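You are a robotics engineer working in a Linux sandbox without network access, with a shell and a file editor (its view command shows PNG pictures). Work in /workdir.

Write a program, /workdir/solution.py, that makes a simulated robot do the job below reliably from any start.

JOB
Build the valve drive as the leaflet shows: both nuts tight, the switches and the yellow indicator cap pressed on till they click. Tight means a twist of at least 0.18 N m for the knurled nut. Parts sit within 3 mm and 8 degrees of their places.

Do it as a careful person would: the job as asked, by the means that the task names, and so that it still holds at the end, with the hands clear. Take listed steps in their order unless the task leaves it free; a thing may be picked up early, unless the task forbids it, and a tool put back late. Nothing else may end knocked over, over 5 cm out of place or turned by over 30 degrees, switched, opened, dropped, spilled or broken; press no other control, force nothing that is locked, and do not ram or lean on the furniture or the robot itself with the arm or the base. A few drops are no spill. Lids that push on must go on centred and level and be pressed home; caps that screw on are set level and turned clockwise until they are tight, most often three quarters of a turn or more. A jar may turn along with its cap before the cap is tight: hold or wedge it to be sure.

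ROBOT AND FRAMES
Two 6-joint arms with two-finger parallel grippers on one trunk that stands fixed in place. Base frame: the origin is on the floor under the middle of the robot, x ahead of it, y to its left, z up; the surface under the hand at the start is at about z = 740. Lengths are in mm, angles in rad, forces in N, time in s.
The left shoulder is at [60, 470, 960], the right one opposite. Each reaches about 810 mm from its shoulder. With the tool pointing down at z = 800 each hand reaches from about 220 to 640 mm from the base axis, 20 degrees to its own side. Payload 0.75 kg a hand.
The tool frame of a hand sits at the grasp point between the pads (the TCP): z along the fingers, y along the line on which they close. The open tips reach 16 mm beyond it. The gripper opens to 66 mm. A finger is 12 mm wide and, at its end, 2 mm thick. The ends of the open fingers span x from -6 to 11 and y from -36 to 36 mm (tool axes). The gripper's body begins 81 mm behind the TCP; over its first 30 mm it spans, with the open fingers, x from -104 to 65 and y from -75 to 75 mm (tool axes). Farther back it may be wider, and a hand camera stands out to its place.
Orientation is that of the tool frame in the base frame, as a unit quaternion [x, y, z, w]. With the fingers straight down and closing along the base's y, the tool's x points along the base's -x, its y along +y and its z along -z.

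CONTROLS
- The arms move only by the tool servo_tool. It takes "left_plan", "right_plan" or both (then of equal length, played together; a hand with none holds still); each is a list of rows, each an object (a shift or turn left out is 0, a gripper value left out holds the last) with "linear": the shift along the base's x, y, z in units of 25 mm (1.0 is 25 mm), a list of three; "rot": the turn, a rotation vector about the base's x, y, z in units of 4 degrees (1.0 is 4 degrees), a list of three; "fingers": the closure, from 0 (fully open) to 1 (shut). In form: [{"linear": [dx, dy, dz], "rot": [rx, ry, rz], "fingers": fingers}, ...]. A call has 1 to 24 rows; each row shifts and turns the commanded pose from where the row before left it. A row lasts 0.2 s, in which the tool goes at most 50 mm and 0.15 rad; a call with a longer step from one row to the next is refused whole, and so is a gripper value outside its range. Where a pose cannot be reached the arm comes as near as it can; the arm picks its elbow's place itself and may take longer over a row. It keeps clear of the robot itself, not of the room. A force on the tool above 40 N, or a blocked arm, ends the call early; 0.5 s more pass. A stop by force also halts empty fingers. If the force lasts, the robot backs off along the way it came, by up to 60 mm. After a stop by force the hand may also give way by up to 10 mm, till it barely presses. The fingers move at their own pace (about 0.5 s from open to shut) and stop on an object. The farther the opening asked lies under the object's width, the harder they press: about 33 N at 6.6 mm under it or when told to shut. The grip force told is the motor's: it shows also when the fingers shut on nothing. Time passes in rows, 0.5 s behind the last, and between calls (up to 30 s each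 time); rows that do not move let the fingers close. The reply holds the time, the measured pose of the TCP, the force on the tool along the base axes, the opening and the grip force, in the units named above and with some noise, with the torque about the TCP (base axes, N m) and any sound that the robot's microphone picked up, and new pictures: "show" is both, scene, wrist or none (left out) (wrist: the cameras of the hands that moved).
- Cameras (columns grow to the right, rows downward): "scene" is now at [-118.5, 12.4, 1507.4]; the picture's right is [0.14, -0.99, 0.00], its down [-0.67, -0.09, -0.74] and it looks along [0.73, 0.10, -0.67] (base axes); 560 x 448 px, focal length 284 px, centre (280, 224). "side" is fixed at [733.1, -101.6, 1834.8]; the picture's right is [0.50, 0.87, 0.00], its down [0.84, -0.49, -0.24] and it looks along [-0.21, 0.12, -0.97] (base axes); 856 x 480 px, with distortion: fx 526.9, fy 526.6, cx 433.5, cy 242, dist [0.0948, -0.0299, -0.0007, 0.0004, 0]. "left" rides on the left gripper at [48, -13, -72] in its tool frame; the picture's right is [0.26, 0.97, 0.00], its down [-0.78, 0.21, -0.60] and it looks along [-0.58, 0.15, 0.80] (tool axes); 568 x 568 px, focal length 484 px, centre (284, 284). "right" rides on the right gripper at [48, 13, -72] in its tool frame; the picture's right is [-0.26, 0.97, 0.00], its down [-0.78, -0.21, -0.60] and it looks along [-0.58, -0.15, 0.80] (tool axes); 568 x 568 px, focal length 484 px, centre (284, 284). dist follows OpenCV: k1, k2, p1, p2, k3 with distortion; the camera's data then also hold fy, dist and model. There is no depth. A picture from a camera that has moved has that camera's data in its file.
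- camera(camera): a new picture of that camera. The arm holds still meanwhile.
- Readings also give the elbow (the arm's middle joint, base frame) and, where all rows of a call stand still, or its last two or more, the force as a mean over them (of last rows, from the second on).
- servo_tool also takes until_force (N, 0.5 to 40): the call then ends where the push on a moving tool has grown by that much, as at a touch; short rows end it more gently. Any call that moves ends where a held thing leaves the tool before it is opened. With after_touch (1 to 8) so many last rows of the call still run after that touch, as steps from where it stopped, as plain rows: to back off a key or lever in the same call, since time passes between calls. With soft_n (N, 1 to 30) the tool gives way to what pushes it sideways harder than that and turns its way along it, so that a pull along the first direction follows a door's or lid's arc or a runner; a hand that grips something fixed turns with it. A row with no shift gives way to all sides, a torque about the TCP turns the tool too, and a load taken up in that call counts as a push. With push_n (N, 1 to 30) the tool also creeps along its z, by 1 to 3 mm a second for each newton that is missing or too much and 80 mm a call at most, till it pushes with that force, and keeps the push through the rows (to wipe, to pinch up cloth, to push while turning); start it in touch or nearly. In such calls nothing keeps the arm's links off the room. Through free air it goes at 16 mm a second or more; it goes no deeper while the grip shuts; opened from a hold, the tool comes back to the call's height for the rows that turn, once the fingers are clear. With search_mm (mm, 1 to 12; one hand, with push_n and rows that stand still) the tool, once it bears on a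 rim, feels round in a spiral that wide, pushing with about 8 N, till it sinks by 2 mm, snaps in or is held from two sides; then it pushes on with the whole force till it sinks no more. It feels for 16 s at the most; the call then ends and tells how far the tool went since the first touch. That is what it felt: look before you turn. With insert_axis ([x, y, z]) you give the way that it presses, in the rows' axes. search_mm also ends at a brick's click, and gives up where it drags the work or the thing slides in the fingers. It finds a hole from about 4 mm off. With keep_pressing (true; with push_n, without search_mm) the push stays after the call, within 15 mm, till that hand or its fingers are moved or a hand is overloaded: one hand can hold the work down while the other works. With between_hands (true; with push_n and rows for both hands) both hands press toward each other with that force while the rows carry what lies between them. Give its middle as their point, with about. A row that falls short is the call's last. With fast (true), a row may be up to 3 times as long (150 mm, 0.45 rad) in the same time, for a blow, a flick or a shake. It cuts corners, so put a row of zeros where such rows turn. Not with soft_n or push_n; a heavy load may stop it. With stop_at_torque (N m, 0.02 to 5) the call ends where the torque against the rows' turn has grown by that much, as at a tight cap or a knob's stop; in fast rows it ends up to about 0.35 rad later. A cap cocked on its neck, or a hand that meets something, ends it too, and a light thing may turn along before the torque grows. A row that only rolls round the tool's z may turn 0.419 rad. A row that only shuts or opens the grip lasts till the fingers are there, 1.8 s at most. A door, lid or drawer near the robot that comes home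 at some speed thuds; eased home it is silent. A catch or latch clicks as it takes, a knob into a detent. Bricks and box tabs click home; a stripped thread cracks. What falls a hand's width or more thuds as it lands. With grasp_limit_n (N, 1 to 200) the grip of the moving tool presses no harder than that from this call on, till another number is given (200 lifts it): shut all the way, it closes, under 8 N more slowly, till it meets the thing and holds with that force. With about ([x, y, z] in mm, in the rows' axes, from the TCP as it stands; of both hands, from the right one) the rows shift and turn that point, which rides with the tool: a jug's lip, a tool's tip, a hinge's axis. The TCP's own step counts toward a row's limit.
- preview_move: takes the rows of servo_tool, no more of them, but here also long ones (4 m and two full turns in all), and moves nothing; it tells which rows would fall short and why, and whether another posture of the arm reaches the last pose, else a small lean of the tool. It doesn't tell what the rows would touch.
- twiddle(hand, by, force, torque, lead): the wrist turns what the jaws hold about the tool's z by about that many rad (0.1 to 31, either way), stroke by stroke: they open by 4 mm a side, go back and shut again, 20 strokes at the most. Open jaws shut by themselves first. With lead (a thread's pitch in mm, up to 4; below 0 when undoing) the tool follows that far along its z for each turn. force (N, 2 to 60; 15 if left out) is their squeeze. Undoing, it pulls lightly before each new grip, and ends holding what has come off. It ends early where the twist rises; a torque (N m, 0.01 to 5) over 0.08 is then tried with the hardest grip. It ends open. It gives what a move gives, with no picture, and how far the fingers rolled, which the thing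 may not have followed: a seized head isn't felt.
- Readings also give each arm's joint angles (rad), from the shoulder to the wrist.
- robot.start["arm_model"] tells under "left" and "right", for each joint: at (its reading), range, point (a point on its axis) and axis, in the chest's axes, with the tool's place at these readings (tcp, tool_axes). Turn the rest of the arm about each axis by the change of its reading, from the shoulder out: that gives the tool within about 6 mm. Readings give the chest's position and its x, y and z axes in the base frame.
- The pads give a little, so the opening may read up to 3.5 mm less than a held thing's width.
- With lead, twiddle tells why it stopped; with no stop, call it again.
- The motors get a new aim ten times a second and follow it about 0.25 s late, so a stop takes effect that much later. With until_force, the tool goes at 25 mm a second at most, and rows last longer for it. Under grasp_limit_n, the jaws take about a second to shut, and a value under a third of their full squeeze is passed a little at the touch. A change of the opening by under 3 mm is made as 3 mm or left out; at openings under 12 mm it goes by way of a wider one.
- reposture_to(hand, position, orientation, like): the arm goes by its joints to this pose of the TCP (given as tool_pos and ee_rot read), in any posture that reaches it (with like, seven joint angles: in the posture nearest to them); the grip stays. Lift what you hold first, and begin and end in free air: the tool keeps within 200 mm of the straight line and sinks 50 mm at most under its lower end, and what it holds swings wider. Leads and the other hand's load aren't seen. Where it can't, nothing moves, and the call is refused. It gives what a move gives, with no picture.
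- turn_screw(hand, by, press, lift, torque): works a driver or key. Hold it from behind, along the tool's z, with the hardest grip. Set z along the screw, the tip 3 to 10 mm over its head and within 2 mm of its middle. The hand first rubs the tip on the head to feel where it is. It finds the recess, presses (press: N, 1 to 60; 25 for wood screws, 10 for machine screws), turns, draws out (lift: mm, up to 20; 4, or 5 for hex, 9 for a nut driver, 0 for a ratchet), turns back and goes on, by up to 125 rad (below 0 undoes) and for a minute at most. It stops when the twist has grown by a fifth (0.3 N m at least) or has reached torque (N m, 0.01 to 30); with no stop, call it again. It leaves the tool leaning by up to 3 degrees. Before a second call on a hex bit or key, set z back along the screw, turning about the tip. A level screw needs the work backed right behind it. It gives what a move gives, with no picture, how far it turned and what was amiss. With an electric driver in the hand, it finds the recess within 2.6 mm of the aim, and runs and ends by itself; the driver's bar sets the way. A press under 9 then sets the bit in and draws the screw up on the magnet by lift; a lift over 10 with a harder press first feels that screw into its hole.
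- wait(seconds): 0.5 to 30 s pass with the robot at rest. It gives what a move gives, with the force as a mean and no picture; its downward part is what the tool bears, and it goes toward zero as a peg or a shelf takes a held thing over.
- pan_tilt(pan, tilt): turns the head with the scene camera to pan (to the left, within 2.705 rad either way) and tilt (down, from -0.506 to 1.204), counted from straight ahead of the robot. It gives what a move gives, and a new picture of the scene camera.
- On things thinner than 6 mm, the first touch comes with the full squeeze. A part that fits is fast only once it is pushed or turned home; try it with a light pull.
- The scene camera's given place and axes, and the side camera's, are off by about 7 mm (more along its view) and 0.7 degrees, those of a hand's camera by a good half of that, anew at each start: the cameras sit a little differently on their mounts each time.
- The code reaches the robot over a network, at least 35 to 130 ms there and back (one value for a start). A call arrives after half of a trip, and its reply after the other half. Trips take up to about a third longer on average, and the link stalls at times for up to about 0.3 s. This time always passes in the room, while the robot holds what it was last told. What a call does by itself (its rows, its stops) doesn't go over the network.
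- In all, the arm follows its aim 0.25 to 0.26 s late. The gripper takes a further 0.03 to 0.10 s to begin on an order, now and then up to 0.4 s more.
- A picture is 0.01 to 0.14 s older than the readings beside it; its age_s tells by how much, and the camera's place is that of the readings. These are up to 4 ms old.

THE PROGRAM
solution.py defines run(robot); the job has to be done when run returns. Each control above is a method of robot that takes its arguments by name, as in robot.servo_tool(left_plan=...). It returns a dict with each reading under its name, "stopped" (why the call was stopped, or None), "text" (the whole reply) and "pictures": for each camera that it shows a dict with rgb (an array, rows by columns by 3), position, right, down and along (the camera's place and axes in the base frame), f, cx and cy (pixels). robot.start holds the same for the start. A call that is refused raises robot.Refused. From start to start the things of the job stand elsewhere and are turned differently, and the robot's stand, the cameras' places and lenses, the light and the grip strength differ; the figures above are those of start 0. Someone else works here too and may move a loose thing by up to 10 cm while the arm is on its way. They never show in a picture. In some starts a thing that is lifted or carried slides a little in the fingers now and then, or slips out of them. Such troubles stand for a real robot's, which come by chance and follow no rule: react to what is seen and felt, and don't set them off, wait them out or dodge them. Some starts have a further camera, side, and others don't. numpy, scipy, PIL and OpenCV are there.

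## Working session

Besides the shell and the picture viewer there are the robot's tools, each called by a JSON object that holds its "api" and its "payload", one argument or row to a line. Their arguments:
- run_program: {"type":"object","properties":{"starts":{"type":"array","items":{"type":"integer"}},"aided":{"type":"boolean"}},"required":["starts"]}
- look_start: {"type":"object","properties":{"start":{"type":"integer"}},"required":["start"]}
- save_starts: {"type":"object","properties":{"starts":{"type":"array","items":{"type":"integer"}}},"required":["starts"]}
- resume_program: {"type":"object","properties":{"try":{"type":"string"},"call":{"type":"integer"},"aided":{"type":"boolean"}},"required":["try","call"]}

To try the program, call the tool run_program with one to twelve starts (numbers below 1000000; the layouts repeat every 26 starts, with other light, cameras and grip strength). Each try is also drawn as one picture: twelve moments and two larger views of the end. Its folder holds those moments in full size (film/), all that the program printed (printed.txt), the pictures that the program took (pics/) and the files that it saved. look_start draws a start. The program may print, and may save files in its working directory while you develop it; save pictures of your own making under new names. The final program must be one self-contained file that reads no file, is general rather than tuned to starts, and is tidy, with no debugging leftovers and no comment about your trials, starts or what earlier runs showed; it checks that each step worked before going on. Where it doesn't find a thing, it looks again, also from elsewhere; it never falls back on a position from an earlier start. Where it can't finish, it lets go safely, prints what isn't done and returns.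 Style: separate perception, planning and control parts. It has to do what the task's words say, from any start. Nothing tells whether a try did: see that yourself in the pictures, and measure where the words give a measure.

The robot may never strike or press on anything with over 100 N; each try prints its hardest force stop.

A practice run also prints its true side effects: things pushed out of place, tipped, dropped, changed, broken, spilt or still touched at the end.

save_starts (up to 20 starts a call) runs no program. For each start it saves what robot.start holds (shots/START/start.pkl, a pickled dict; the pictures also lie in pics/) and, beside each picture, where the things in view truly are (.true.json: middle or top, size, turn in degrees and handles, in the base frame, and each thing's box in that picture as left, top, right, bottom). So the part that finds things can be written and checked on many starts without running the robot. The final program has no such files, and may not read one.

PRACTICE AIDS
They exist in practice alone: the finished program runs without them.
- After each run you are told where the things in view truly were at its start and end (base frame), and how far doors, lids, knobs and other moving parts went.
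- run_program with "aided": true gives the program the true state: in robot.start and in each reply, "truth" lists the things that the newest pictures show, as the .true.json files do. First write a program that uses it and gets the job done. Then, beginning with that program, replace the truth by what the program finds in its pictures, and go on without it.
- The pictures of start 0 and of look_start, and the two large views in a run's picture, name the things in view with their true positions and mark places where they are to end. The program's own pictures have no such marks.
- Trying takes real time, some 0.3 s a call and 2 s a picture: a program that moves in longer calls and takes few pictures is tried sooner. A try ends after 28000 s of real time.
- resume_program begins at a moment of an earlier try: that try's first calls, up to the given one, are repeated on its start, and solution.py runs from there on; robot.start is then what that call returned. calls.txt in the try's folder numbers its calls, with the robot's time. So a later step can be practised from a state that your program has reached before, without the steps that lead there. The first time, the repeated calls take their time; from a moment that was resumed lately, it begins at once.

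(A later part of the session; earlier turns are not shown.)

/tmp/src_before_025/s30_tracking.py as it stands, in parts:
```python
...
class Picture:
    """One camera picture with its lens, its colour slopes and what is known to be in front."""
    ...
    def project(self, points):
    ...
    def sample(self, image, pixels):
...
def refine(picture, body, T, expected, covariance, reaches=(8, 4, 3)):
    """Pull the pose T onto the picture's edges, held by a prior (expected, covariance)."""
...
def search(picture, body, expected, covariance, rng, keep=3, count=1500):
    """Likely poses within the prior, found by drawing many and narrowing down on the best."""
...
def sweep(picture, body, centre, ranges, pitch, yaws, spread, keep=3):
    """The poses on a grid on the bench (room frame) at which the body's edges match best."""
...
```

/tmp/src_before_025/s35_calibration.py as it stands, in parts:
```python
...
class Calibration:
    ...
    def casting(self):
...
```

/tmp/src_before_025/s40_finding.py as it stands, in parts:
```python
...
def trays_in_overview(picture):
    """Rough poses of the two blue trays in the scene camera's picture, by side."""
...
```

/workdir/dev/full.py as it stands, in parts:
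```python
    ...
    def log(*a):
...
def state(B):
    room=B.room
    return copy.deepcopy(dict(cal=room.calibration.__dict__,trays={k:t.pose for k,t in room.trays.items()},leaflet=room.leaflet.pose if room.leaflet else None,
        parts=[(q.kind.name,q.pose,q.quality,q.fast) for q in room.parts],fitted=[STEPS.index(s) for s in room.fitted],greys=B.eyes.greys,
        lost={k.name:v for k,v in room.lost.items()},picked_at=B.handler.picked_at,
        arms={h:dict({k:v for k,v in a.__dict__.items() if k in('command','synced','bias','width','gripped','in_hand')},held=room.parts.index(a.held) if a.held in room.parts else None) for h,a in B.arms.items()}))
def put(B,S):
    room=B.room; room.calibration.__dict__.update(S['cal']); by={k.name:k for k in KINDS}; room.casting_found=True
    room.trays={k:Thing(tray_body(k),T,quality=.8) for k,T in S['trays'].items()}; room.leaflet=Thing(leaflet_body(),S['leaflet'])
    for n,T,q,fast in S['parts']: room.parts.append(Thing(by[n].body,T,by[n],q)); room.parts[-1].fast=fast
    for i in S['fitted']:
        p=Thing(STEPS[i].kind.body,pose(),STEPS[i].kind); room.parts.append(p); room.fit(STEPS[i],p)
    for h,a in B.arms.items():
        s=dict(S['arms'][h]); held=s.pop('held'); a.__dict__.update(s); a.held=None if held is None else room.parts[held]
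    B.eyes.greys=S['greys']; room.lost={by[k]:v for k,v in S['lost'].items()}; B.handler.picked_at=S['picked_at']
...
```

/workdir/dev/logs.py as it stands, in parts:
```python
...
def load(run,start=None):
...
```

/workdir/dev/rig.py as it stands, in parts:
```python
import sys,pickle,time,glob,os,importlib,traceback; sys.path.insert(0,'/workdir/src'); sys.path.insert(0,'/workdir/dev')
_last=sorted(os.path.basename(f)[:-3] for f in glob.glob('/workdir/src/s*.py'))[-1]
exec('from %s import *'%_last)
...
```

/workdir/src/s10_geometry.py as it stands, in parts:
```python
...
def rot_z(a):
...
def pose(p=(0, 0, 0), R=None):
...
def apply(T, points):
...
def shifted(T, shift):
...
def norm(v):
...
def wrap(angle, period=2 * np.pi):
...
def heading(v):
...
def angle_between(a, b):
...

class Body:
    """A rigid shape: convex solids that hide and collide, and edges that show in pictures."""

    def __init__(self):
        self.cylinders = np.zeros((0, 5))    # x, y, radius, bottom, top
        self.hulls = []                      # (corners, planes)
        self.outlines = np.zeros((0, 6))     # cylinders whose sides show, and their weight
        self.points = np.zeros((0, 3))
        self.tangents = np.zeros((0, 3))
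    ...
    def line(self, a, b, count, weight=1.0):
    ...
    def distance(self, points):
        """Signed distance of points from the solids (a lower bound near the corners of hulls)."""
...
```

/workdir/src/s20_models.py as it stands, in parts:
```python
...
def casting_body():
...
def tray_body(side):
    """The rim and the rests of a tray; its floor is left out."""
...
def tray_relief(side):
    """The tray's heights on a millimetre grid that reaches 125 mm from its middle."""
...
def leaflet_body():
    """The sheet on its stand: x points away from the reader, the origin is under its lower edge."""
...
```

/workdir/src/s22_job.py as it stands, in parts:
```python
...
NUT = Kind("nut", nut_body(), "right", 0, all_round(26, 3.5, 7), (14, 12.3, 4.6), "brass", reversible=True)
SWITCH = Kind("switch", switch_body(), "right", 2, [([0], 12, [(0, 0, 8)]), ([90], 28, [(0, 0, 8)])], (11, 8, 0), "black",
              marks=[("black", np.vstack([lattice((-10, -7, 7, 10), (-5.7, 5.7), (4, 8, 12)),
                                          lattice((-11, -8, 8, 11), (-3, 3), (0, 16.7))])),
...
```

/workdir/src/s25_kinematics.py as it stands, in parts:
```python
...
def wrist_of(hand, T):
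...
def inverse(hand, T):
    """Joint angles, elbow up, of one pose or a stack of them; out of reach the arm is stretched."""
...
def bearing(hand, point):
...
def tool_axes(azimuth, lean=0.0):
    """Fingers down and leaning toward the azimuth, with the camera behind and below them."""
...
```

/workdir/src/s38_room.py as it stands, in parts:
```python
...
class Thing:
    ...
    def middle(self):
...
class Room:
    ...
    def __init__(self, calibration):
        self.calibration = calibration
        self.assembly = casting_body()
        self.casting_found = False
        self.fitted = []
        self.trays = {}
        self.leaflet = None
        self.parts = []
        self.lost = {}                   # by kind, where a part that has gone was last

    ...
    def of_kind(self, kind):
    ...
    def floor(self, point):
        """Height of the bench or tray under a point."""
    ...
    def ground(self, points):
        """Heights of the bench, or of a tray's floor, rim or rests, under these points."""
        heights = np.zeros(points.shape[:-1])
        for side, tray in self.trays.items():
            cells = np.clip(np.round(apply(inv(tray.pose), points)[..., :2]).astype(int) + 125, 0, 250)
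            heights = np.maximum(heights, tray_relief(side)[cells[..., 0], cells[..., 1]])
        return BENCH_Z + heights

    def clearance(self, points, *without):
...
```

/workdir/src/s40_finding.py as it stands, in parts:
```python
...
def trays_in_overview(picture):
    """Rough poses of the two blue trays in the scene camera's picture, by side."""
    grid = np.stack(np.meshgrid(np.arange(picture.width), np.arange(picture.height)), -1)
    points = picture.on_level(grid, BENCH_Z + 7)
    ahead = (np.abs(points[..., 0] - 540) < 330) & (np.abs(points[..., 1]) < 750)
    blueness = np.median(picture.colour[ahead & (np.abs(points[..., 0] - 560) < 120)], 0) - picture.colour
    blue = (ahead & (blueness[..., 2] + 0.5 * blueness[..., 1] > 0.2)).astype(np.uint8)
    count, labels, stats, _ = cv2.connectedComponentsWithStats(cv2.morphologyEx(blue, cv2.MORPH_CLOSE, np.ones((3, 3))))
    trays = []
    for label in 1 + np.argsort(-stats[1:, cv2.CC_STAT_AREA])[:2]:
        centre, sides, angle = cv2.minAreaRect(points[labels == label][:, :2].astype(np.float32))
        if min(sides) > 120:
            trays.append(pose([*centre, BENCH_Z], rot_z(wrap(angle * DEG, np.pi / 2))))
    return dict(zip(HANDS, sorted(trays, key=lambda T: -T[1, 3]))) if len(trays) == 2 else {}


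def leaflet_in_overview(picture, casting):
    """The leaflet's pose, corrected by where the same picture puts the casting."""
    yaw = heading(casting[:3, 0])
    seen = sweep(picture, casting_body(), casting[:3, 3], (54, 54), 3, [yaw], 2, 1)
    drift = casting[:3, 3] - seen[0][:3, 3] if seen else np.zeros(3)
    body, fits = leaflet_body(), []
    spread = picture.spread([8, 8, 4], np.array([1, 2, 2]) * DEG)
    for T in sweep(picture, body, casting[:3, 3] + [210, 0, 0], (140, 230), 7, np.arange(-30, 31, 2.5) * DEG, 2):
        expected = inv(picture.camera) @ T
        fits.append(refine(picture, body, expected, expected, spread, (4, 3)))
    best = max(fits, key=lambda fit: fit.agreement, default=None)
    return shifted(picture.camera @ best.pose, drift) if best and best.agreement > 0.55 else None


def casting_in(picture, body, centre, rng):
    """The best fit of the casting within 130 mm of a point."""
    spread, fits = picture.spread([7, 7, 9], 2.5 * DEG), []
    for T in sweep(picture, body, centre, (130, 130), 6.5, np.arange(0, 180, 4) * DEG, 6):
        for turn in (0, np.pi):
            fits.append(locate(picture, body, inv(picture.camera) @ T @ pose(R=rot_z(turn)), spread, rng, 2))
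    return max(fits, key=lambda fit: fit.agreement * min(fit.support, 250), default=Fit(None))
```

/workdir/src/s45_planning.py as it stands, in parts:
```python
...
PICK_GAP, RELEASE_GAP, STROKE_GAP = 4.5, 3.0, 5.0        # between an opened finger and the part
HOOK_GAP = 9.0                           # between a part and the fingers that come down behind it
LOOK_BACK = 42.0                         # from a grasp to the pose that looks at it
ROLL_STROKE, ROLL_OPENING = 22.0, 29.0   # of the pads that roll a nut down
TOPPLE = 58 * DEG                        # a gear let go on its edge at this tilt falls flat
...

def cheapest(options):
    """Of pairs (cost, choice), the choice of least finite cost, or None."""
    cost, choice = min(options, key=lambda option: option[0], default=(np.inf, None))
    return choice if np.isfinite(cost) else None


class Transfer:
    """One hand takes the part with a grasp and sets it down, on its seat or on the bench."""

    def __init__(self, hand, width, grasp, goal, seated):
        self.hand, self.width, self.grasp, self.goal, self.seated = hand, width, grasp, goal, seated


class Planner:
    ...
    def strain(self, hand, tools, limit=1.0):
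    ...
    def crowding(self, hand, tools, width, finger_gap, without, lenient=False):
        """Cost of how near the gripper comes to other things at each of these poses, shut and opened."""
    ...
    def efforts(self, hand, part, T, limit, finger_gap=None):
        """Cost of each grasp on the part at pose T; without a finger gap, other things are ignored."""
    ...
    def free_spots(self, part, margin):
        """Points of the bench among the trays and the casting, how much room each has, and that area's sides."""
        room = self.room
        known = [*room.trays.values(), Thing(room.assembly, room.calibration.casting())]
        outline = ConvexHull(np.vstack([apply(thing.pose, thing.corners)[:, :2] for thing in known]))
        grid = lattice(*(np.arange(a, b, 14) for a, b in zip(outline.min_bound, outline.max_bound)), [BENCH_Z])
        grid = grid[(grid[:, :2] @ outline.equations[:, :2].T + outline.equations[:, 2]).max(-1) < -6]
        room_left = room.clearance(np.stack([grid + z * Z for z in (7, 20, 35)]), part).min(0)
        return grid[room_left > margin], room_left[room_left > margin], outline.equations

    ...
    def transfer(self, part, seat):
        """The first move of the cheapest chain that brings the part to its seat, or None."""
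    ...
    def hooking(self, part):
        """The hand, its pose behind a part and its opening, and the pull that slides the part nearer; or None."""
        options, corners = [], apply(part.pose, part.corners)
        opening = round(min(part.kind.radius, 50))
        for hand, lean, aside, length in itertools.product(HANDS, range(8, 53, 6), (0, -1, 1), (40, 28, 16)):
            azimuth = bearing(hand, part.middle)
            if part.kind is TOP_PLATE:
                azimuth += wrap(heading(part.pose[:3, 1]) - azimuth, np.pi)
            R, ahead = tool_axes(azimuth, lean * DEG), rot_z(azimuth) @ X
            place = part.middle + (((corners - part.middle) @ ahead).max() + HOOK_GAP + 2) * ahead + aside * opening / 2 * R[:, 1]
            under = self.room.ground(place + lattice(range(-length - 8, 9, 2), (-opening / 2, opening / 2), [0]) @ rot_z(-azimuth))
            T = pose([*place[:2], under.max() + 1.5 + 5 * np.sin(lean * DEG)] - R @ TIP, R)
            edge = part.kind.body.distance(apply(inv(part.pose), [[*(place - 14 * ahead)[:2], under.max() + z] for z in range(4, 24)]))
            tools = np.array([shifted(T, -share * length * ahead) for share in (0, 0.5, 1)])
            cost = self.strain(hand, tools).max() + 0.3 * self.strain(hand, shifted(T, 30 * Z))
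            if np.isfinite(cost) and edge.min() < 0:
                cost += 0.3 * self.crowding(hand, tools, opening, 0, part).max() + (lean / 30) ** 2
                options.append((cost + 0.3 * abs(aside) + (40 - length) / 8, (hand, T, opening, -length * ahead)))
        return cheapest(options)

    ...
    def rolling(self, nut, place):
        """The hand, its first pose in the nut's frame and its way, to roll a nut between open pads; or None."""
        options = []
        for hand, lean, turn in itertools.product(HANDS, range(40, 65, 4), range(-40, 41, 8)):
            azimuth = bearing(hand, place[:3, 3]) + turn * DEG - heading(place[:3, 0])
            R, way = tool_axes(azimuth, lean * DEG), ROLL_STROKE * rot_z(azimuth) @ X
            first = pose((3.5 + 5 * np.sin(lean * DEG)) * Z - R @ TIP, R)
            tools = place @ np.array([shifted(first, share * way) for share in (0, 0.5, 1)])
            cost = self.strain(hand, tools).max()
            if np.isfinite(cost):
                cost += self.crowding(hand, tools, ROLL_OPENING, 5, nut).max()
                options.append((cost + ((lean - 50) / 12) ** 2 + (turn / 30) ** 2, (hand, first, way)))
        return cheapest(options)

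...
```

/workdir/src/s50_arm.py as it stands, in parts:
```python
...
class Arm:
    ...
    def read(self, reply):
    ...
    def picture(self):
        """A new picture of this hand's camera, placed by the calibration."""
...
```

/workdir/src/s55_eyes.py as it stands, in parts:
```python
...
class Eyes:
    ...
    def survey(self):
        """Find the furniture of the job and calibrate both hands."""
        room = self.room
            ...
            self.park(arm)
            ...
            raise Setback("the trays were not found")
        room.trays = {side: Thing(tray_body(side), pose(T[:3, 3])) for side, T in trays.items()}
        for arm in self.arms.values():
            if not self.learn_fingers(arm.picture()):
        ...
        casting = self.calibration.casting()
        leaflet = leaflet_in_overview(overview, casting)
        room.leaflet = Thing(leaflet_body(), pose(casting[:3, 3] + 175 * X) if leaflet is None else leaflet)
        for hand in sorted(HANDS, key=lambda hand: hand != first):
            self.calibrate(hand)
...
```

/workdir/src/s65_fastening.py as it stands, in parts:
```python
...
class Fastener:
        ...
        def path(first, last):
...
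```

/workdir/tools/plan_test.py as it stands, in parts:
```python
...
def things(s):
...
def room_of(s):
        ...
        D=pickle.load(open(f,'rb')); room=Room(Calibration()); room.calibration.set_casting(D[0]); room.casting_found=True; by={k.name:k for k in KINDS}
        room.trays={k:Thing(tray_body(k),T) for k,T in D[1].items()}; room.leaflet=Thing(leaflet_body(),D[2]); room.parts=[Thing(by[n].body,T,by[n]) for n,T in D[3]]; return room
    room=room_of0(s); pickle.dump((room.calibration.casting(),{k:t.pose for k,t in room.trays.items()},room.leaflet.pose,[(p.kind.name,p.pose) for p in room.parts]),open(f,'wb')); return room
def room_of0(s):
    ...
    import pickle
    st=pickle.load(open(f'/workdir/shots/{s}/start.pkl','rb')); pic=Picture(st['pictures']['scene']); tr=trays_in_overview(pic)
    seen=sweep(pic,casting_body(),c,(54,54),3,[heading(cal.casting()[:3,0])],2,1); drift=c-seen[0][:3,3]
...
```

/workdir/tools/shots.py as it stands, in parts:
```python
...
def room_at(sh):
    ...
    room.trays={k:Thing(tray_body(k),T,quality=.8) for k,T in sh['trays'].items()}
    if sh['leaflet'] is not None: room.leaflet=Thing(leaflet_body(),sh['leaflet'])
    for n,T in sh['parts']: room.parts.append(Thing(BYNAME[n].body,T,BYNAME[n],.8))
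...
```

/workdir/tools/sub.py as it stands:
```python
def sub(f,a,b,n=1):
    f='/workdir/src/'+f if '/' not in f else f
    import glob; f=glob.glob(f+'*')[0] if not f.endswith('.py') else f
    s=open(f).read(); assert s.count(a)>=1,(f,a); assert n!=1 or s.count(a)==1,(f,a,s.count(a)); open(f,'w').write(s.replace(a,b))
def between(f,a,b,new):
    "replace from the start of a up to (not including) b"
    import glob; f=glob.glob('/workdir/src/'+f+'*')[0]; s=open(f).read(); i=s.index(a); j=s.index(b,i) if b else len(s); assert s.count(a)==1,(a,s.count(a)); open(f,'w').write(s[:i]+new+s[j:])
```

View /tmp/m.png

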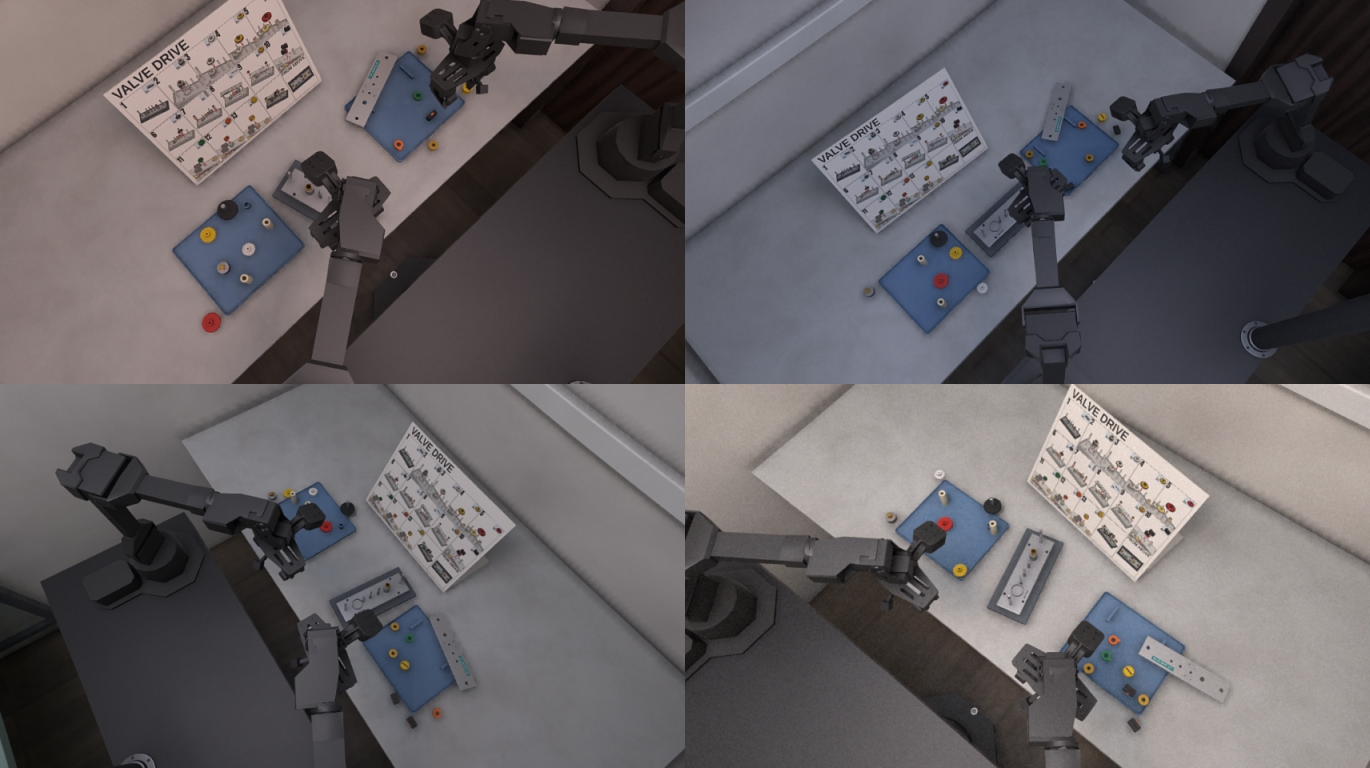

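```bash
cd /workdir; cat > /tmp/t.py <<'E'
import sys; sys.path.insert(0,'/workdir/tools')
from plan_test import *
np.set_printoptions(precision=0,suppress=True)
for s in (5,11,25,18,4,12):
    room=room_of(s); c=room.calibration.casting(); p=room.of_kind(TOP_PLATE)[0]
    print(s,'casting',c[:2,3],round(heading(c[:3,0])/DEG),'plate',p.pose[:3,3],round(heading(p.pose[:3,0])/DEG),'bearing',round(bearing('right',p.pose[:3,3])/DEG),'dist',round(norm(p.pose[:2,3]-SHOULDER['right'][:2])),'trays',[ (t.pose[:2,3],round(heading(t.pose[:3,0])/DEG)) for t in room.trays.values()], [(t['yaw'],t['tilt'],t['centre']) for t in things(s) if 'plate' in t['name']])
E
python3 /tmp/t.py
```

```text
5 casting [519.  61.] -7 plate [ 612. -197.  752.] 72 bearing 26 dist 616 trays [(array([528., 408.]), 1), (array([ 516., -149.]), -2)] [(72.0, 12, [612.0, -197.0, 759.0])]
11 casting [455.  82.] 17 plate [ 600. -209.  754.] 113 bearing 26 dist 600 trays [(array([526., 319.]), 1), (array([ 508., -237.]), -2)] [(113.0, 2, [600.0, -209.0, 760.0])]
25 casting [494. 187.] -91 plate [ 634. -169.  750.] -59 bearing 28 dist 648 trays [(array([515., 458.]), 1), (array([513., -96.]), -2)] [(-59.0, 7, [634.0, -169.0, 756.0])]
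18 casting [577.  11.] 14 plate [ 619. -442.  750.] -83 bearing 3 dist 560 trays [(array([576., 263.]), 0), (array([ 556., -306.]), 1)] [(-83.0, 5, [619.0, -442.0, 756.0])]
4 casting [540. -11.] 14 plate [ 650. -417.  752.] -112 bearing 5 dist 592 trays [(array([534., 251.]), 2), (array([ 552., -297.]), -2)] [(-112.0, 5, [650.0, -417.0, 758.0])]
12 casting [485. 148.] -36 plate [ 617. -129.  752.] 75 bearing 31 dist 653 trays [(array([509., 423.]), -2), (array([ 522., -149.]), -3)] [(75.0, 12, [617.0, -129.0, 758.0])]
```

```bash
cd /workdir; cat > /tmp/t.py <<'E'
import sys,pickle; sys.path.insert(0,'/workdir/tools')
from plan_test import *
ims=[]
for s in range(26):
    room=room_of(s); st=pickle.load(open(f'/workdir/shots/{s}/start.pkl','rb')); pic=Picture(st['pictures']['scene'])
    xs=np.arange(760,180,-4.); ys=np.arange(620,-620,-4.)
    g=np.stack(np.broadcast_arrays(xs[:,None],ys[None],740.),-1); px=pic.project(apply(inv(pic.camera),g)).astype(np.float32)
    im=cv2.remap(pic.rgb,px[...,0],px[...,1],cv2.INTER_LINEAR); im=np.clip(im*(150/np.percentile(im,80)),0,255).astype(np.uint8).copy()
    for x in (300,400): cv2.line(im,(0,int((760-x)/4)),(8,int((760-x)/4)),(255,0,0),1)
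    cv2.putText(im,str(s),(2,14),0,.5,(255,0,0),1); ims.append(im)
ims+= [ims[0]*0]*4
cv2.imwrite('/tmp/m.png',np.vstack([np.hstack(ims[i:i+5]) for i in range(0,30,5)])[...,::-1])
E
python3 /tmp/t.py
```

```text
(no output)
```

View /tmp/m.png

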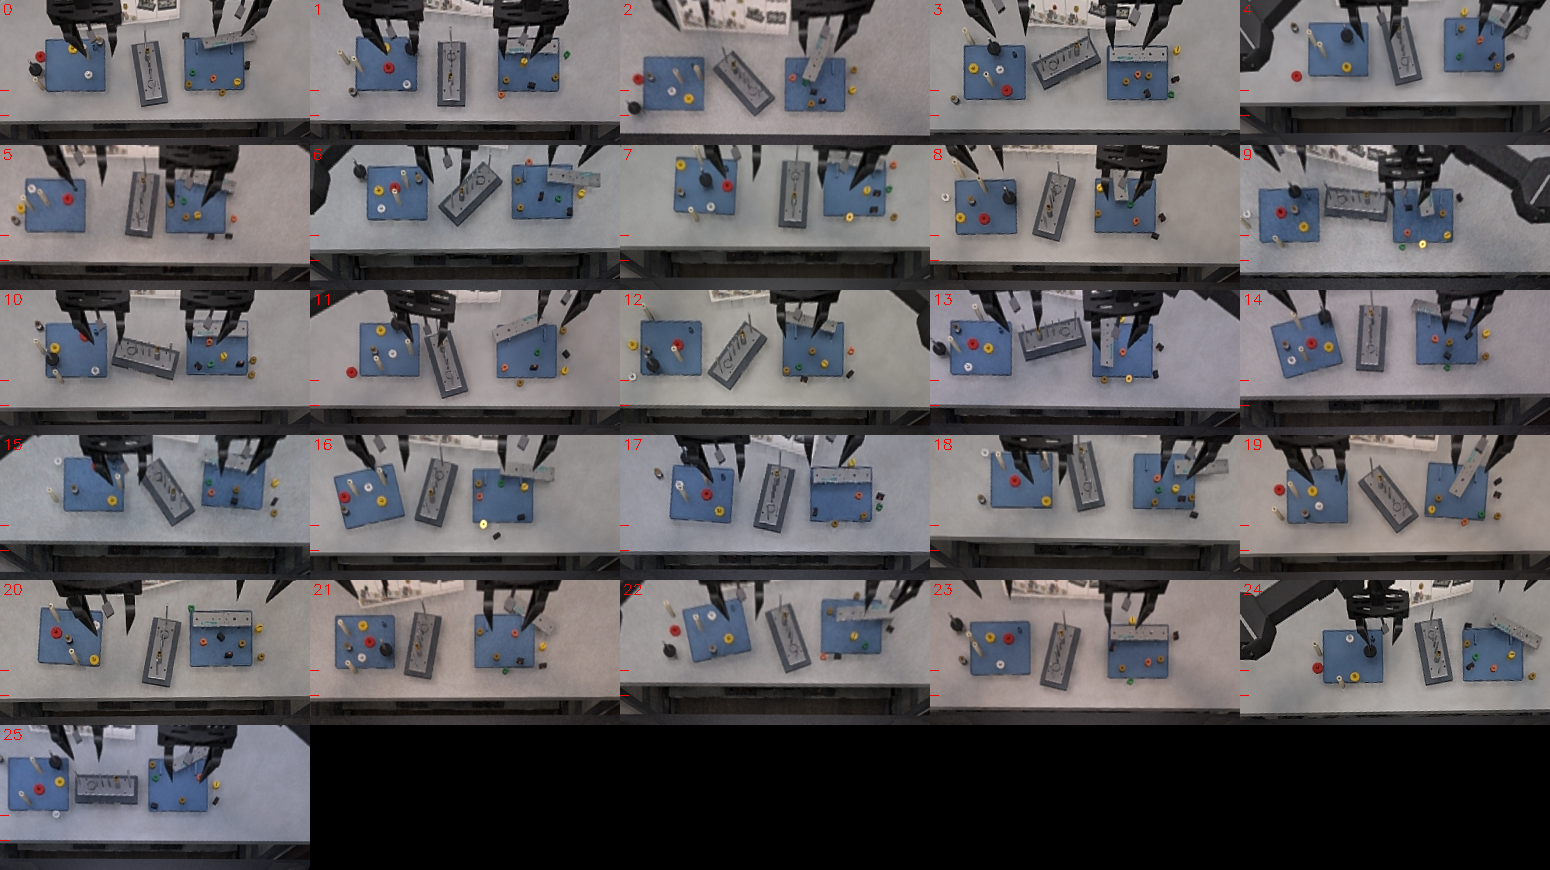

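```bash
cd /workdir; cat > /tmp/t.py <<'E'
import sys,json; sys.path.insert(0,'/workdir/dev')
from logs import *
for s in (2,4,5,10,14,18,22,23):
    D=load(23,s); sc=[f for f in sorted(glob.glob(D['dir']+'/pics/*_scene.png')) if not os.path.basename(f).startswith('000')][0]
    j=json.load(open(sc[:-4]+'.json')) if os.path.exists(sc[:-4]+'.json') else None
    if s==2: print(sc,j)
    try:
        pic=Picture(dict(j,rgb=cv2.imread(sc)[...,::-1])); tr=trays_in_overview(pic)
        print(s,[(tr[k][:2,3],round(heading(tr[k][:3,0])/DEG,1)) for k in HANDS],[(D['final']['trays'][k][:2,3],round(heading(D['final']['trays'][k][:3,0])/DEG,1)) for k in HANDS])
    except Exception as e: print(e)
E
python3 /tmp/t.py
```

```text
/workdir/runs/023_start2/pics/006_scene.png {'position': [-118.2, 0.2, 1506.2], 'right': [0.0012, -1.0, 0.0], 'down': [-0.683, -0.0008, -0.7304], 'along': [0.7304, 0.0009, -0.683], 'f': 217.8, 'cx': 280.0, 'cy': 224.0, 'age_s': 0.037}
2 [(array([422.3, 402.8]), -1.5), (array([ 416.9, -158.1]), 0.1)] [(array([404.3, 406.8]), -0.1), (array([ 411.1, -152.2]), -0.1)]
4 [(array([556. , 226.7]), -0.1), (array([ 579.5, -313. ]), -0.1)] [(array([547.5, 250.6]), 0.3), (array([ 569., -293.]), 1.2)]
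5 [(array([518.9, 399.1]), -0.7), (array([ 507.3, -158.8]), -1.8)] [(array([506.8, 414.6]), 0.3), (array([ 513.5, -143.9]), -0.2)]
10 [(array([510.2, 312.4]), -0.0), (array([ 516.1, -246.3]), -0.1)] [(array([518.5, 309.8]), -0.3), (array([ 522.4, -244.1]), -0.7)]
14 [(array([533.7, 351.7]), 15.6), (array([ 560. , -202.1]), 1.0)] [(array([547.6, 341. ]), 14.5), (array([ 567.4, -206.5]), -0.7)]
18 [(array([571.7, 256. ]), -0.3), (array([ 563.4, -308.2]), 0.1)] [(array([563.1, 252.9]), -0.0), (array([ 566.2, -299.5]), -0.3)]
22 [(array([553.5, 232.1]), 11.7), (array([ 560.5, -300.8]), -0.0)] [(array([548.8, 240.5]), 13.5), (array([ 574.1, -293. ]), 0.5)]
23 [(array([485.9, 339.7]), 0.0), (array([ 437.8, -208. ]), -1.2)] [(array([475.6, 350.4]), -0.1), (array([ 465.2, -196.9]), 0.2)]
```

```bash
cd /workdir; cat > /tmp/e.py <<'E'
import sys; sys.path.insert(0,'/workdir/tools')
from sub import *
sub('s40','''            trays.append(pose([*centre, BENCH_Z], rot_z(wrap(angle * DEG, np.pi / 2))))
''','''            whole = np.abs(np.sort(sides) - [210, 238]).max() < 28
            trays.append(pose([*centre, BENCH_Z], rot_z(whole * wrap(angle * DEG, np.pi / 2))))
''')
between('s40','''def leaflet_in_overview''','''def casting_in''','''def align_overview(picture, casting):
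    """Shift the scene camera so that its picture puts the casting where the hands have found it."""
    for seen in sweep(picture, casting_body(), casting[:3, 3], (54, 54), 3, [heading(casting[:3, 0])], 2, 1):
        picture.camera = shifted(picture.camera, casting[:3, 3] - seen[:3, 3])


def leaflet_in_overview(picture, casting):
    body, fits = leaflet_body(), []
    spread = picture.spread([8, 8, 4], np.array([1, 2, 2]) * DEG)
    for T in sweep(picture, body, casting[:3, 3] + [210, 0, 0], (140, 230), 7, np.arange(-30, 31, 2.5) * DEG, 2):
        expected = inv(picture.camera) @ T
        fits.append(refine(picture, body, expected, expected, spread, (4, 3)))
    best = max(fits, key=lambda fit: fit.agreement, default=None)
    return picture.camera @ best.pose if best and best.agreement > 0.55 else None


def bench_edge_in_overview(picture, inside):
    """A frame on the bench's near edge, with x into the bench: the last step from dark to light before x = inside."""
    xs, ys, options = np.arange(170, inside, 3.0), np.arange(-400, 401, 8.0), []
    for yaw in np.arange(-8, 8.1, 0.5) * DEG:
        grid = np.stack(np.broadcast_arrays(xs[:, None] - np.tan(yaw) * ys, ys, BENCH_Z), -1)
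        light = picture.sample(picture.colour, picture.project(apply(inv(picture.camera), grid)))[..., 0]
        steps = np.median(light[3:] - light[:-3], 1)
        last = np.flatnonzero(steps >= min(0.6 * steps.max(), steps.max()))[-1]
        options.append((-steps.max() if steps.max() > 0.15 else np.inf, pose([xs[last + 1], 0, BENCH_Z], rot_z(yaw))))
    return cheapest(options)


''')
s=open('/workdir/src/s45_planning.py').read()
i=s.index('def cheapest'); j=s.index('class Transfer')
blk=s[i:j]; open('/workdir/src/s45_planning.py','w').write(s[:i]+s[j:])
sub('s10','''class Body:''',blk+'class Body:')
sub('s38','''        self.leaflet = None
''','''        self.leaflet = None
        self.edge = None                 # a frame on the bench's near edge, with x into the bench
''')
sub('s38','''        heights = np.zeros(points.shape[:-1])
        for side, tray in self.trays.items():
            cells = np.clip(np.round(apply(inv(tray.pose), points)[..., :2]).astype(int) + 125, 0, 250)
            heights = np.maximum(heights, tray_relief(side)[cells[..., 0], cells[..., 1]])
        return BENCH_Z + heights
''','''        heights = np.zeros(points.shape[:-1])
        for side, tray in self.trays.items():
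            cells = np.clip(np.round(apply(inv(tray.pose), points)[..., :2]).astype(int) + 125, 0, 250)
            heights = np.maximum(heights, tray_relief(side)[cells[..., 0], cells[..., 1]])
        return np.where(apply(inv(self.edge), points)[..., 0] < 15, 0, BENCH_Z + heights)
''')
sub('s45','''        """Points of the bench among the trays and the casting, how much room each has, and that area's sides."""
        room = self.room
        known = [*room.trays.values(), Thing(room.assembly, room.calibration.casting())]
        outline = ConvexHull(np.vstack([apply(thing.pose, thing.corners)[:, :2] for thing in known]))
''','''        """Points of the bench among and before the trays, how much room each has, and that area's sides."""
        room = self.room
        known = [*room.trays.values(), Thing(room.assembly, room.calibration.casting())]
        corners = np.vstack([apply(thing.pose, thing.corners) for thing in known])
        before = apply(room.edge, apply(inv(room.edge), corners) * [0, 1, 1] + 50 * X)
        outline = ConvexHull(np.vstack([corners, before])[:, :2])
''')
sub('s55','''        room.trays = {side: Thing(tray_body(side), pose(T[:3, 3])) for side, T in trays.items()}
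''','''        room.trays = {side: Thing(tray_body(side), T) for side, T in trays.items()}
''')
sub('s55','''        leaflet = leaflet_in_overview(overview, casting)
        room.leaflet = Thing(leaflet_body(), pose(casting[:3, 3] + 175 * X) if leaflet is None else leaflet)
''','''        align_overview(overview, casting)
        nearest = min(T[0, 3] for T in trays.values()) - 120
        leaflet, edge = leaflet_in_overview(overview, casting), bench_edge_in_overview(overview, nearest)
        room.leaflet = Thing(leaflet_body(), pose(casting[:3, 3] + 175 * X) if leaflet is None else leaflet)
        room.edge = pose([nearest - 35, 0, BENCH_Z]) if edge is None else edge
''')
sub('/workdir/dev/full.py',"leaflet=room.leaflet.pose if room.leaflet else None,","leaflet=room.leaflet.pose if room.leaflet else None,edge=room.edge,")
sub('/workdir/dev/full.py',"room.leaflet=Thing(leaflet_body(),S['leaflet'])","room.leaflet=Thing(leaflet_body(),S['leaflet']); room.edge=S.get('edge',pose([min(T[0,3] for T in S['trays'].values())-215,0,740]))")
sub('/workdir/tools/shots.py',"    if sh['leaflet'] is not None:","    room.edge=pose([min([T[0,3] for T in sh['trays'].values()] or [400])-215,0,740])\n    if sh['leaflet'] is not None:")
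sub('/workdir/tools/plan_test.py',"room.parts=[Thing(by[n].body,T,by[n]) for n,T in D[3]]; return room","room.parts=[Thing(by[n].body,T,by[n]) for n,T in D[3]]\n        pic=Picture(pickle.load(open(f'/workdir/shots/{s}/start.pkl','rb'))['pictures']['scene']); align_overview(pic,D[0]); room.edge=bench_edge_in_overview(pic,min(T[0,3] for T in D[1].values())-120); return room")
E
python3 /tmp/e.py; cat > /tmp/t.py <<'E'
import sys; sys.path.insert(0,'/workdir/tools')
from plan_test import *
for s in range(26):
    room=room_of(s); e=room.edge
    print(s,None if e is None else (round(e[0,3]),round(heading(e[:3,0])/DEG,1),round(min(t.pose[0,3] for t in room.trays.values())-105-e[0,3])),end='; ')
E
python3 /tmp/t.py; (python3 tools/plan_test.py 1 5 8 11 > /tmp/p1.txt 2>&1 & python3 tools/plan_test.py 17 18 22 23 25 > /tmp/p2.txt 2>&1; wait); cat /tmp/p1.txt /tmp/p2.txt
```

```text
0 (299, 0.5, 111); 1 (299, -0.5, 72); 2 (218, -0.5, 81); 3 (245, 0.0, 111); 4 (326, 0.5, 103); 5 (293, -0.5, 118); 6 (347, 0.0, 111); 7 (341, 0.0, 106); 8 (293, -0.5, 98); 9 (254, 0.0, 110); 10 (284, 0.5, 106); 11 (296, -0.5, 107); 12 (296, -0.5, 108); 13 (293, -0.5, 112); 14 (338, 1.0, 97); 15 (332, -0.5, 134); 16 (293, 0.0, 120); 17 (287, 0.0, 122); 18 (335, -1.5, 116); 19 (293, 0.5, 123); 20 (290, 0.5, 124); 21 (296, 0.0, 112); 22 (329, -0.5, 102); 23 (242, 0.0, 84); 24 (248, 1.0, 114); 25 (299, 0.0, 109); 1 12s L16 L12 L8 L4 L0 L24 L0 R40 R44[111]r52 R12[297] R-50 R-40 X R-28 R20
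5 15s L0 L8 L12 L16 L24 L0 L36 R-16L16 R24[297] L40[72]r44 R-60 R-50 R0L28 R8L28 R44
8 19s L12 L8 L-12 L0 L0 L24 L0 R32L0 L28[111]r48 R40[297] R50L0 X R0L0 R0L0 R32L0
11 16s L0 L0 L0 L0 L4 L0 L12 X R12[297] R0L12[147] R-35 R50L5 R0L8 R0L8 R0L8
17 18s L4 L12 L16 L20 L28 L0 L40 R0R40 R12[297] R36[66]r52 R-60 X R28 R-16R28 R8L28
18 18s L-32 L28 L32 L36 L40 L20 L52 R40 R16[138] R0L48[12]rNone R10L-50 R20L-45 R0L44 R0L44 R48
22 10s L0R8 L28 L32 L36 L40 L24 L44 R16 R-16[297] R36[51]r44 X R-50 R0R28 R28 R28
23 14s L0 L0 L0 L0 L0 L0 L12 R0L0 R28[297] L36[144] R-45 R-50 R0L4 X R40
25 19s L0 L0 L0 L0 L0 L0 L0 X L36[297] R40[297] R55L10 R-5L-45 R8L0 R32L0 R8L0
```

```bash
cd /workdir; cat > /tmp/t.py <<'E'
import sys; sys.path.insert(0,'/workdir/tools')
from plan_test import *
np.set_printoptions(precision=1,suppress=True,linewidth=180)
for s,idx in ((1,12),(23,13),(8,11),(17,11),(22,10)):
    room=room_of(s); P=Planner(room)
    for step in STEPS[:idx]: room.fit(step,room.of_kind(step.kind)[0])
    step=STEPS[idx]
    for part in room.of_kind(step.kind):
        near=sorted(((round(float(t.body.distance(apply(inv(t.pose),apply(part.pose,part.corners))).min()),1),t.kind.name if t.kind else 'furn') for t in room.things() if t is not part))[:2]
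        print(s,step.kind.name,part.middle,'up',part.pose[:3,2],'x',part.pose[:3,0],'floor',room.floor(part.middle),'low',apply(part.pose,part.corners)[:,2].min().round(1),near,'dist',[round(norm(part.middle[:2]-SHOULDER[h][:2])) for h in HANDS])
        for h in HANDS:
            a=P.efforts(h,part,part.pose,1.13); b=P.efforts(h,part,part.pose,1.13,PICK_GAP); seat=room.calibration.casting()@step.rest; c=P.efforts(h,part,seat,1.13,RELEASE_GAP)
            print('   ',h,'free',np.isfinite(a).any(1).sum(),'clear',np.isfinite(b).any(1).sum(),'seat',np.isfinite(c).any(1).sum())
        print('   transfer',P.transfer(part,seat) is not None,'hook',P.hooking(part) is not None)
E
python3 /tmp/t.py
```

```text
1 green cam [ 395. -145.  744.] up [0. 0. 1.] x [1.  0.1 0. ] floor 745.0 low 739.5 [(0.7, 'furn'), (123.6, 'indicator cap')] dist [700, 467]
    left free 0 clear 0 seat 521
    right free 0 clear 0 seat 169
   transfer False hook False
23 orange cam [ 347. -170.  744.] up [0. 0. 1.] x [-1.  -0.2  0. ] floor 745.0 low 739.5 [(3.7, 'furn'), (210.9, 'indicator cap')] dist [701, 415]
    left free 0 clear 0 seat 602
    right free 0 clear 0 seat 50
   transfer False hook False
8 switch [ 397.9 -270.   746. ] up [ 0.9 -0.3  0. ] x [0.3 0.9 0. ] floor 740.0 low 740.3 [(0.6, 'furn'), (65.9, 'green cam')] dist [813, 393]
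    left free 0 clear 0 seat 75
    right free 36 clear 0 seat 17
   transfer False hook False
17 switch [ 506.1 -403.   746. ] up [-1.   0.3  0. ] x [-0.3 -1.   0. ] floor 740.0 low 740.3 [(2.7, 'furn'), (15.8, 'orange cam')] dist [980, 451]
    left free 0 clear 0 seat 65
    right free 32 clear 0 seat 21
   transfer False hook False
22 switch [ 446.9 -247.   746. ] up [1.  0.1 0. ] x [-0.1  1.   0. ] floor 740.0 low 740.3 [(0.8, 'furn'), (30.1, 'green cam')] dist [815, 447]
    left free 0 clear 0 seat 14
    right free 34 clear 0 seat 60
   transfer False hook False
22 switch [ 555.1 -453.1  746. ] up [-0.9  0.5  0. ] x [-0.5 -0.9  0. ] floor 740.0 low 740.3 [(17.9, 'furn'), (94.7, 'orange cam')] dist [1047, 495]
    left free 0 clear 0 seat 14
    right free 36 clear 36 seat 60
   transfer True hook True
```

```bash
cd /workdir; cat > /tmp/e.py <<'E'
import sys; sys.path.insert(0,'/workdir/tools')
from sub import *
sub('s22','([90], 28, [(0, 0, 8)])], (11, 8, 0), "black",\n','([90], 28, [(0, 0, 8), (0, 0, 3)])],\n              (11, 8, 0), "black",\n')
sub('s45','''        for hand, lean, turn in itertools.product(HANDS, range(40, 65, 4), range(-40, 41, 8)):''','''        for hand, lean, turn, length in itertools.product(HANDS, range(40, 69, 4), range(-40, 41, 8), ROLL_STROKES):''')
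sub('s45','ROLL_STROKE * rot_z(azimuth) @ X','length * rot_z(azimuth) @ X')
sub('s45','''            cost = self.strain(hand, tools).max()
            if np.isfinite(cost):
                cost += self.crowding(hand, tools, ROLL_OPENING, 5, nut).max()
''','''            cost = self.strain(hand, tools, 1.1).max() + ROLL_STROKES[0] / length
            if np.isfinite(cost):
                cost += self.crowding(hand, tools, ROLL_OPENING, 5, nut).max()
''')
sub('s45','ROLL_STROKE, ROLL_OPENING = 22.0, 29.0   # of the pads that roll a nut down','ROLL_STROKES = (22, 16, 11)              # of the pads that roll a nut down\nROLL_OPENING = 29.0')
E
python3 /tmp/e.py; cat > /tmp/t.py <<'E'
import sys; sys.path.insert(0,'/workdir/tools')
from plan_test import *
np.set_printoptions(precision=2,suppress=True,linewidth=180)
room=room_of(18); P=Planner(room)
for step in STEPS[:9]: room.fit(step,room.of_kind(step.kind)[0])
nut=room.of_kind(NUT)[0]; place=room.calibration.casting()@STEPS[9].seat; nut.pose=place; print(place[:3,3])
r=P.rolling(nut,place); print(r and (r[0],angle_between(r[1][:3,2],-Z)/DEG,r[2]))
for lean in range(44,69,4):
    az=bearing('left',place[:3,3]); R=tool_axes(az,lean*DEG)
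    for s in (0,11,22):
        T=pose(place[:3,3]+(3.5+5*np.sin(lean*DEG))*Z-R@TIP+s*rot_z(az)@X,R)
        print(lean,s,round(norm(wrist_of('left',T))),inverse('left',T),P.strain('left',T,1.1).round(1),P.crowding('left',T[None],29,5,nut).round(1),end=' | ')
    print()
for s in (11,25):
    room=room_of(s); P=Planner(room)
    for step in STEPS[:7]: room.fit(step,room.of_kind(step.kind)[0])
    part=room.of_kind(TOP_PLATE)[0]; seat=room.calibration.casting()@STEPS[7].rest
    for k in range(4):
        tr=P.transfer(part,seat)
        if tr: print(s,'transfer',tr.hand,tr.seated); break
        h=P.hooking(part); print(s,h and (h[0],round(angle_between(h[1][:3,2],-Z)/DEG),apply(h[1],TIP),h[2],h[3]))
        if not h: break
        part.pose=shifted(part.pose,h[3]*(1-HOOK_GAP/norm(h[3])))
E
python3 /tmp/t.py
```

```text
[670.15  34.22 820.8 ]
('left', 59.99999999999998, array([  4.56, -10.01,   0.  ]))
44 0 604 [ 0.62  1.24  0.37  0.    0.76 -0.  ] inf [inf] | 44 11 615 [ 0.62  1.33  0.2   0.    0.84 -0.  ] inf [inf] | 44 22 626 [ 0.62  1.33  0.2   0.    0.84 -0.  ] inf [0.5] | 
48 0 593 [ 0.62  1.14  0.62  0.    0.55 -0.  ] 0.8 [inf] | 48 11 604 [ 0.62  1.26  0.37  0.    0.67 -0.  ] inf [inf] | 48 22 615 [ 0.62  1.35  0.2   0.    0.76 -0.  ] inf [0.5] | 
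52 0 583 [ 0.62  1.09  0.75 -0.    0.39 -0.  ] 0.4 [inf] | 52 11 594 [ 0.62  1.17  0.6  -0.    0.47 -0.  ] 1.3 [inf] | 52 22 605 [ 0.62  1.3   0.33 -0.    0.6  -0.  ] inf [2.] | 
56 0 574 [ 0.62  1.06  0.85 -0.    0.25 -0.  ] 1.0 [inf] | 56 11 585 [ 0.62  1.12  0.73 -0.    0.31 -0.  ] 0.9 [inf] | 56 22 596 [ 0.62  1.2   0.57 -0.    0.39 -0.  ] inf [2.7] | 
60 0 566 [ 0.62  1.05  0.93 -0.    0.12 -0.  ] inf [inf] | 60 11 577 [ 0.62  1.1   0.82 -0.    0.17 -0.  ] inf [inf] | 60 22 588 [ 0.62  1.16  0.69 -0.    0.24 -0.  ] 1.9 [3.2] | 
64 0 559 [ 0.62  1.04  0.99 -3.14  0.01 -3.14] inf [inf] | 64 11 570 [ 0.62  1.09  0.89  0.    0.05 -0.  ] inf [inf] | 64 22 581 [ 0.62  1.14  0.77  0.    0.11 -0.  ] inf [3.4] | 
68 0 554 [ 0.62  1.04  1.04  3.14  0.12 -3.14] inf [inf] | 68 11 564 [ 0.62  1.09  0.94  3.14  0.07 -3.14] inf [inf] | 68 22 575 [ 0.62  1.14  0.83  3.14  0.02 -3.14] inf [4.4] | 
11 ('right', 20, array([ 634.1 , -194.52,  752.21]), 50, array([-36.82, -15.63,  -0.  ]))
11 transfer right True
25 ('right', 32, array([ 665.76, -149.92,  753.15]), 50, array([-34.29, -20.6 ,  -0.  ]))
25 ('right', 20, array([ 626.31, -144.45,  752.21]), 50, array([-34.29, -20.6 ,  -0.  ]))
25 transfer right False
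```

```bash
cd /workdir; cat > tools/build.py <<'E'
"build.py [out]: joins src/ into one file and reports unused names"
import glob,re,sys,ast,collections
HEAD='''"""Builds the valve drive of the leaflet with two arms.

Models      the shapes of gripper, casting and parts, and the leaflet's steps
Perception  fits those shapes to the cameras' pictures, and calibrates the arms by them
Planning    chooses hands, grasps, regrasps, routes and viewpoints
Control     moves the arms, seats and fastens the parts, and checks each step
"""
'''
out=HEAD
for f in sorted(glob.glob('/workdir/src/s*.py')):
    text=''.join(l for l in open(f) if '# LINK' not in l).strip('\n')
    out+=text+'\n\n\n'
out=re.sub(r'\n{4,}','\n\n\n',out).rstrip('\n')+'\n'
dst=sys.argv[1] if len(sys.argv)>1 else '/workdir/solution.py'
open(dst,'w').write(out); tree=ast.parse(out); compile(out,dst,'exec')
words=collections.Counter(re.findall(r'[A-Za-z_]\w*',out)); defs=set()
for n in ast.walk(tree):
    if isinstance(n,(ast.FunctionDef,ast.ClassDef)): defs.add(n.name)
    if isinstance(n,ast.Name) and isinstance(n.ctx,ast.Store): defs.add(n.id)
    if isinstance(n,ast.Attribute) and isinstance(n.ctx,ast.Store): defs.add(n.attr)
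print(dst,len(out.splitlines()),'lines; unused:',[d for d in defs if words[d]<2 and d!='run'],'; long:',sum(len(l)>125 for l in out.splitlines()),'; log' if re.search(r'\blog\(',out.replace('np.log(','')) else '')
ns={}; exec(out,ns)
import builtins,symtable
def walk(t):
    for s in t.get_symbols():
        if s.is_global() and s.is_referenced() and s.get_name() not in ns and not hasattr(builtins,s.get_name()): print('UNDEFINED',s.get_name(),'in',t.get_name())
        if t.get_type()=='function' and s.is_local() and not s.is_referenced() and not s.is_parameter() and s.get_name()[0] not in '_.' and not any(s.get_name() in [f for f in c.get_frees()] for c in t.get_children() if c.get_type()=='function'): print('unused local',s.get_name(),'in',t.get_name())
    for c in t.get_children(): walk(c)
walk(symtable.symtable(out,dst,'exec'))
E
python3 tools/build.py /tmp/sol.py
```

```text
/tmp/sol.py 2706 lines; unused: [] ; long: 6 
UNDEFINED z in top
UNDEFINED x in top
UNDEFINED gear in top
UNDEFINED y in top
UNDEFINED i in top
UNDEFINED cam in top
UNDEFINED a in top
UNDEFINED turn in top
UNDEFINED hand in top
unused local a in corners
unused local side in gripper_points
unused local zs in gripper_points
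unused local disc in ridges
unused local wander in search
unused local count in trays_in_overview
unused local centre in plate_guesses
unused local yaw in plate_guesses
unused local yaw in guesses
unused local copies in __init__
unused local body_points in __init__
unused local T in table
unused local copies in placement
unused local aim in viewpoint
unused local back in around
UNDEFINED self in top
unused local across in roll_down
```

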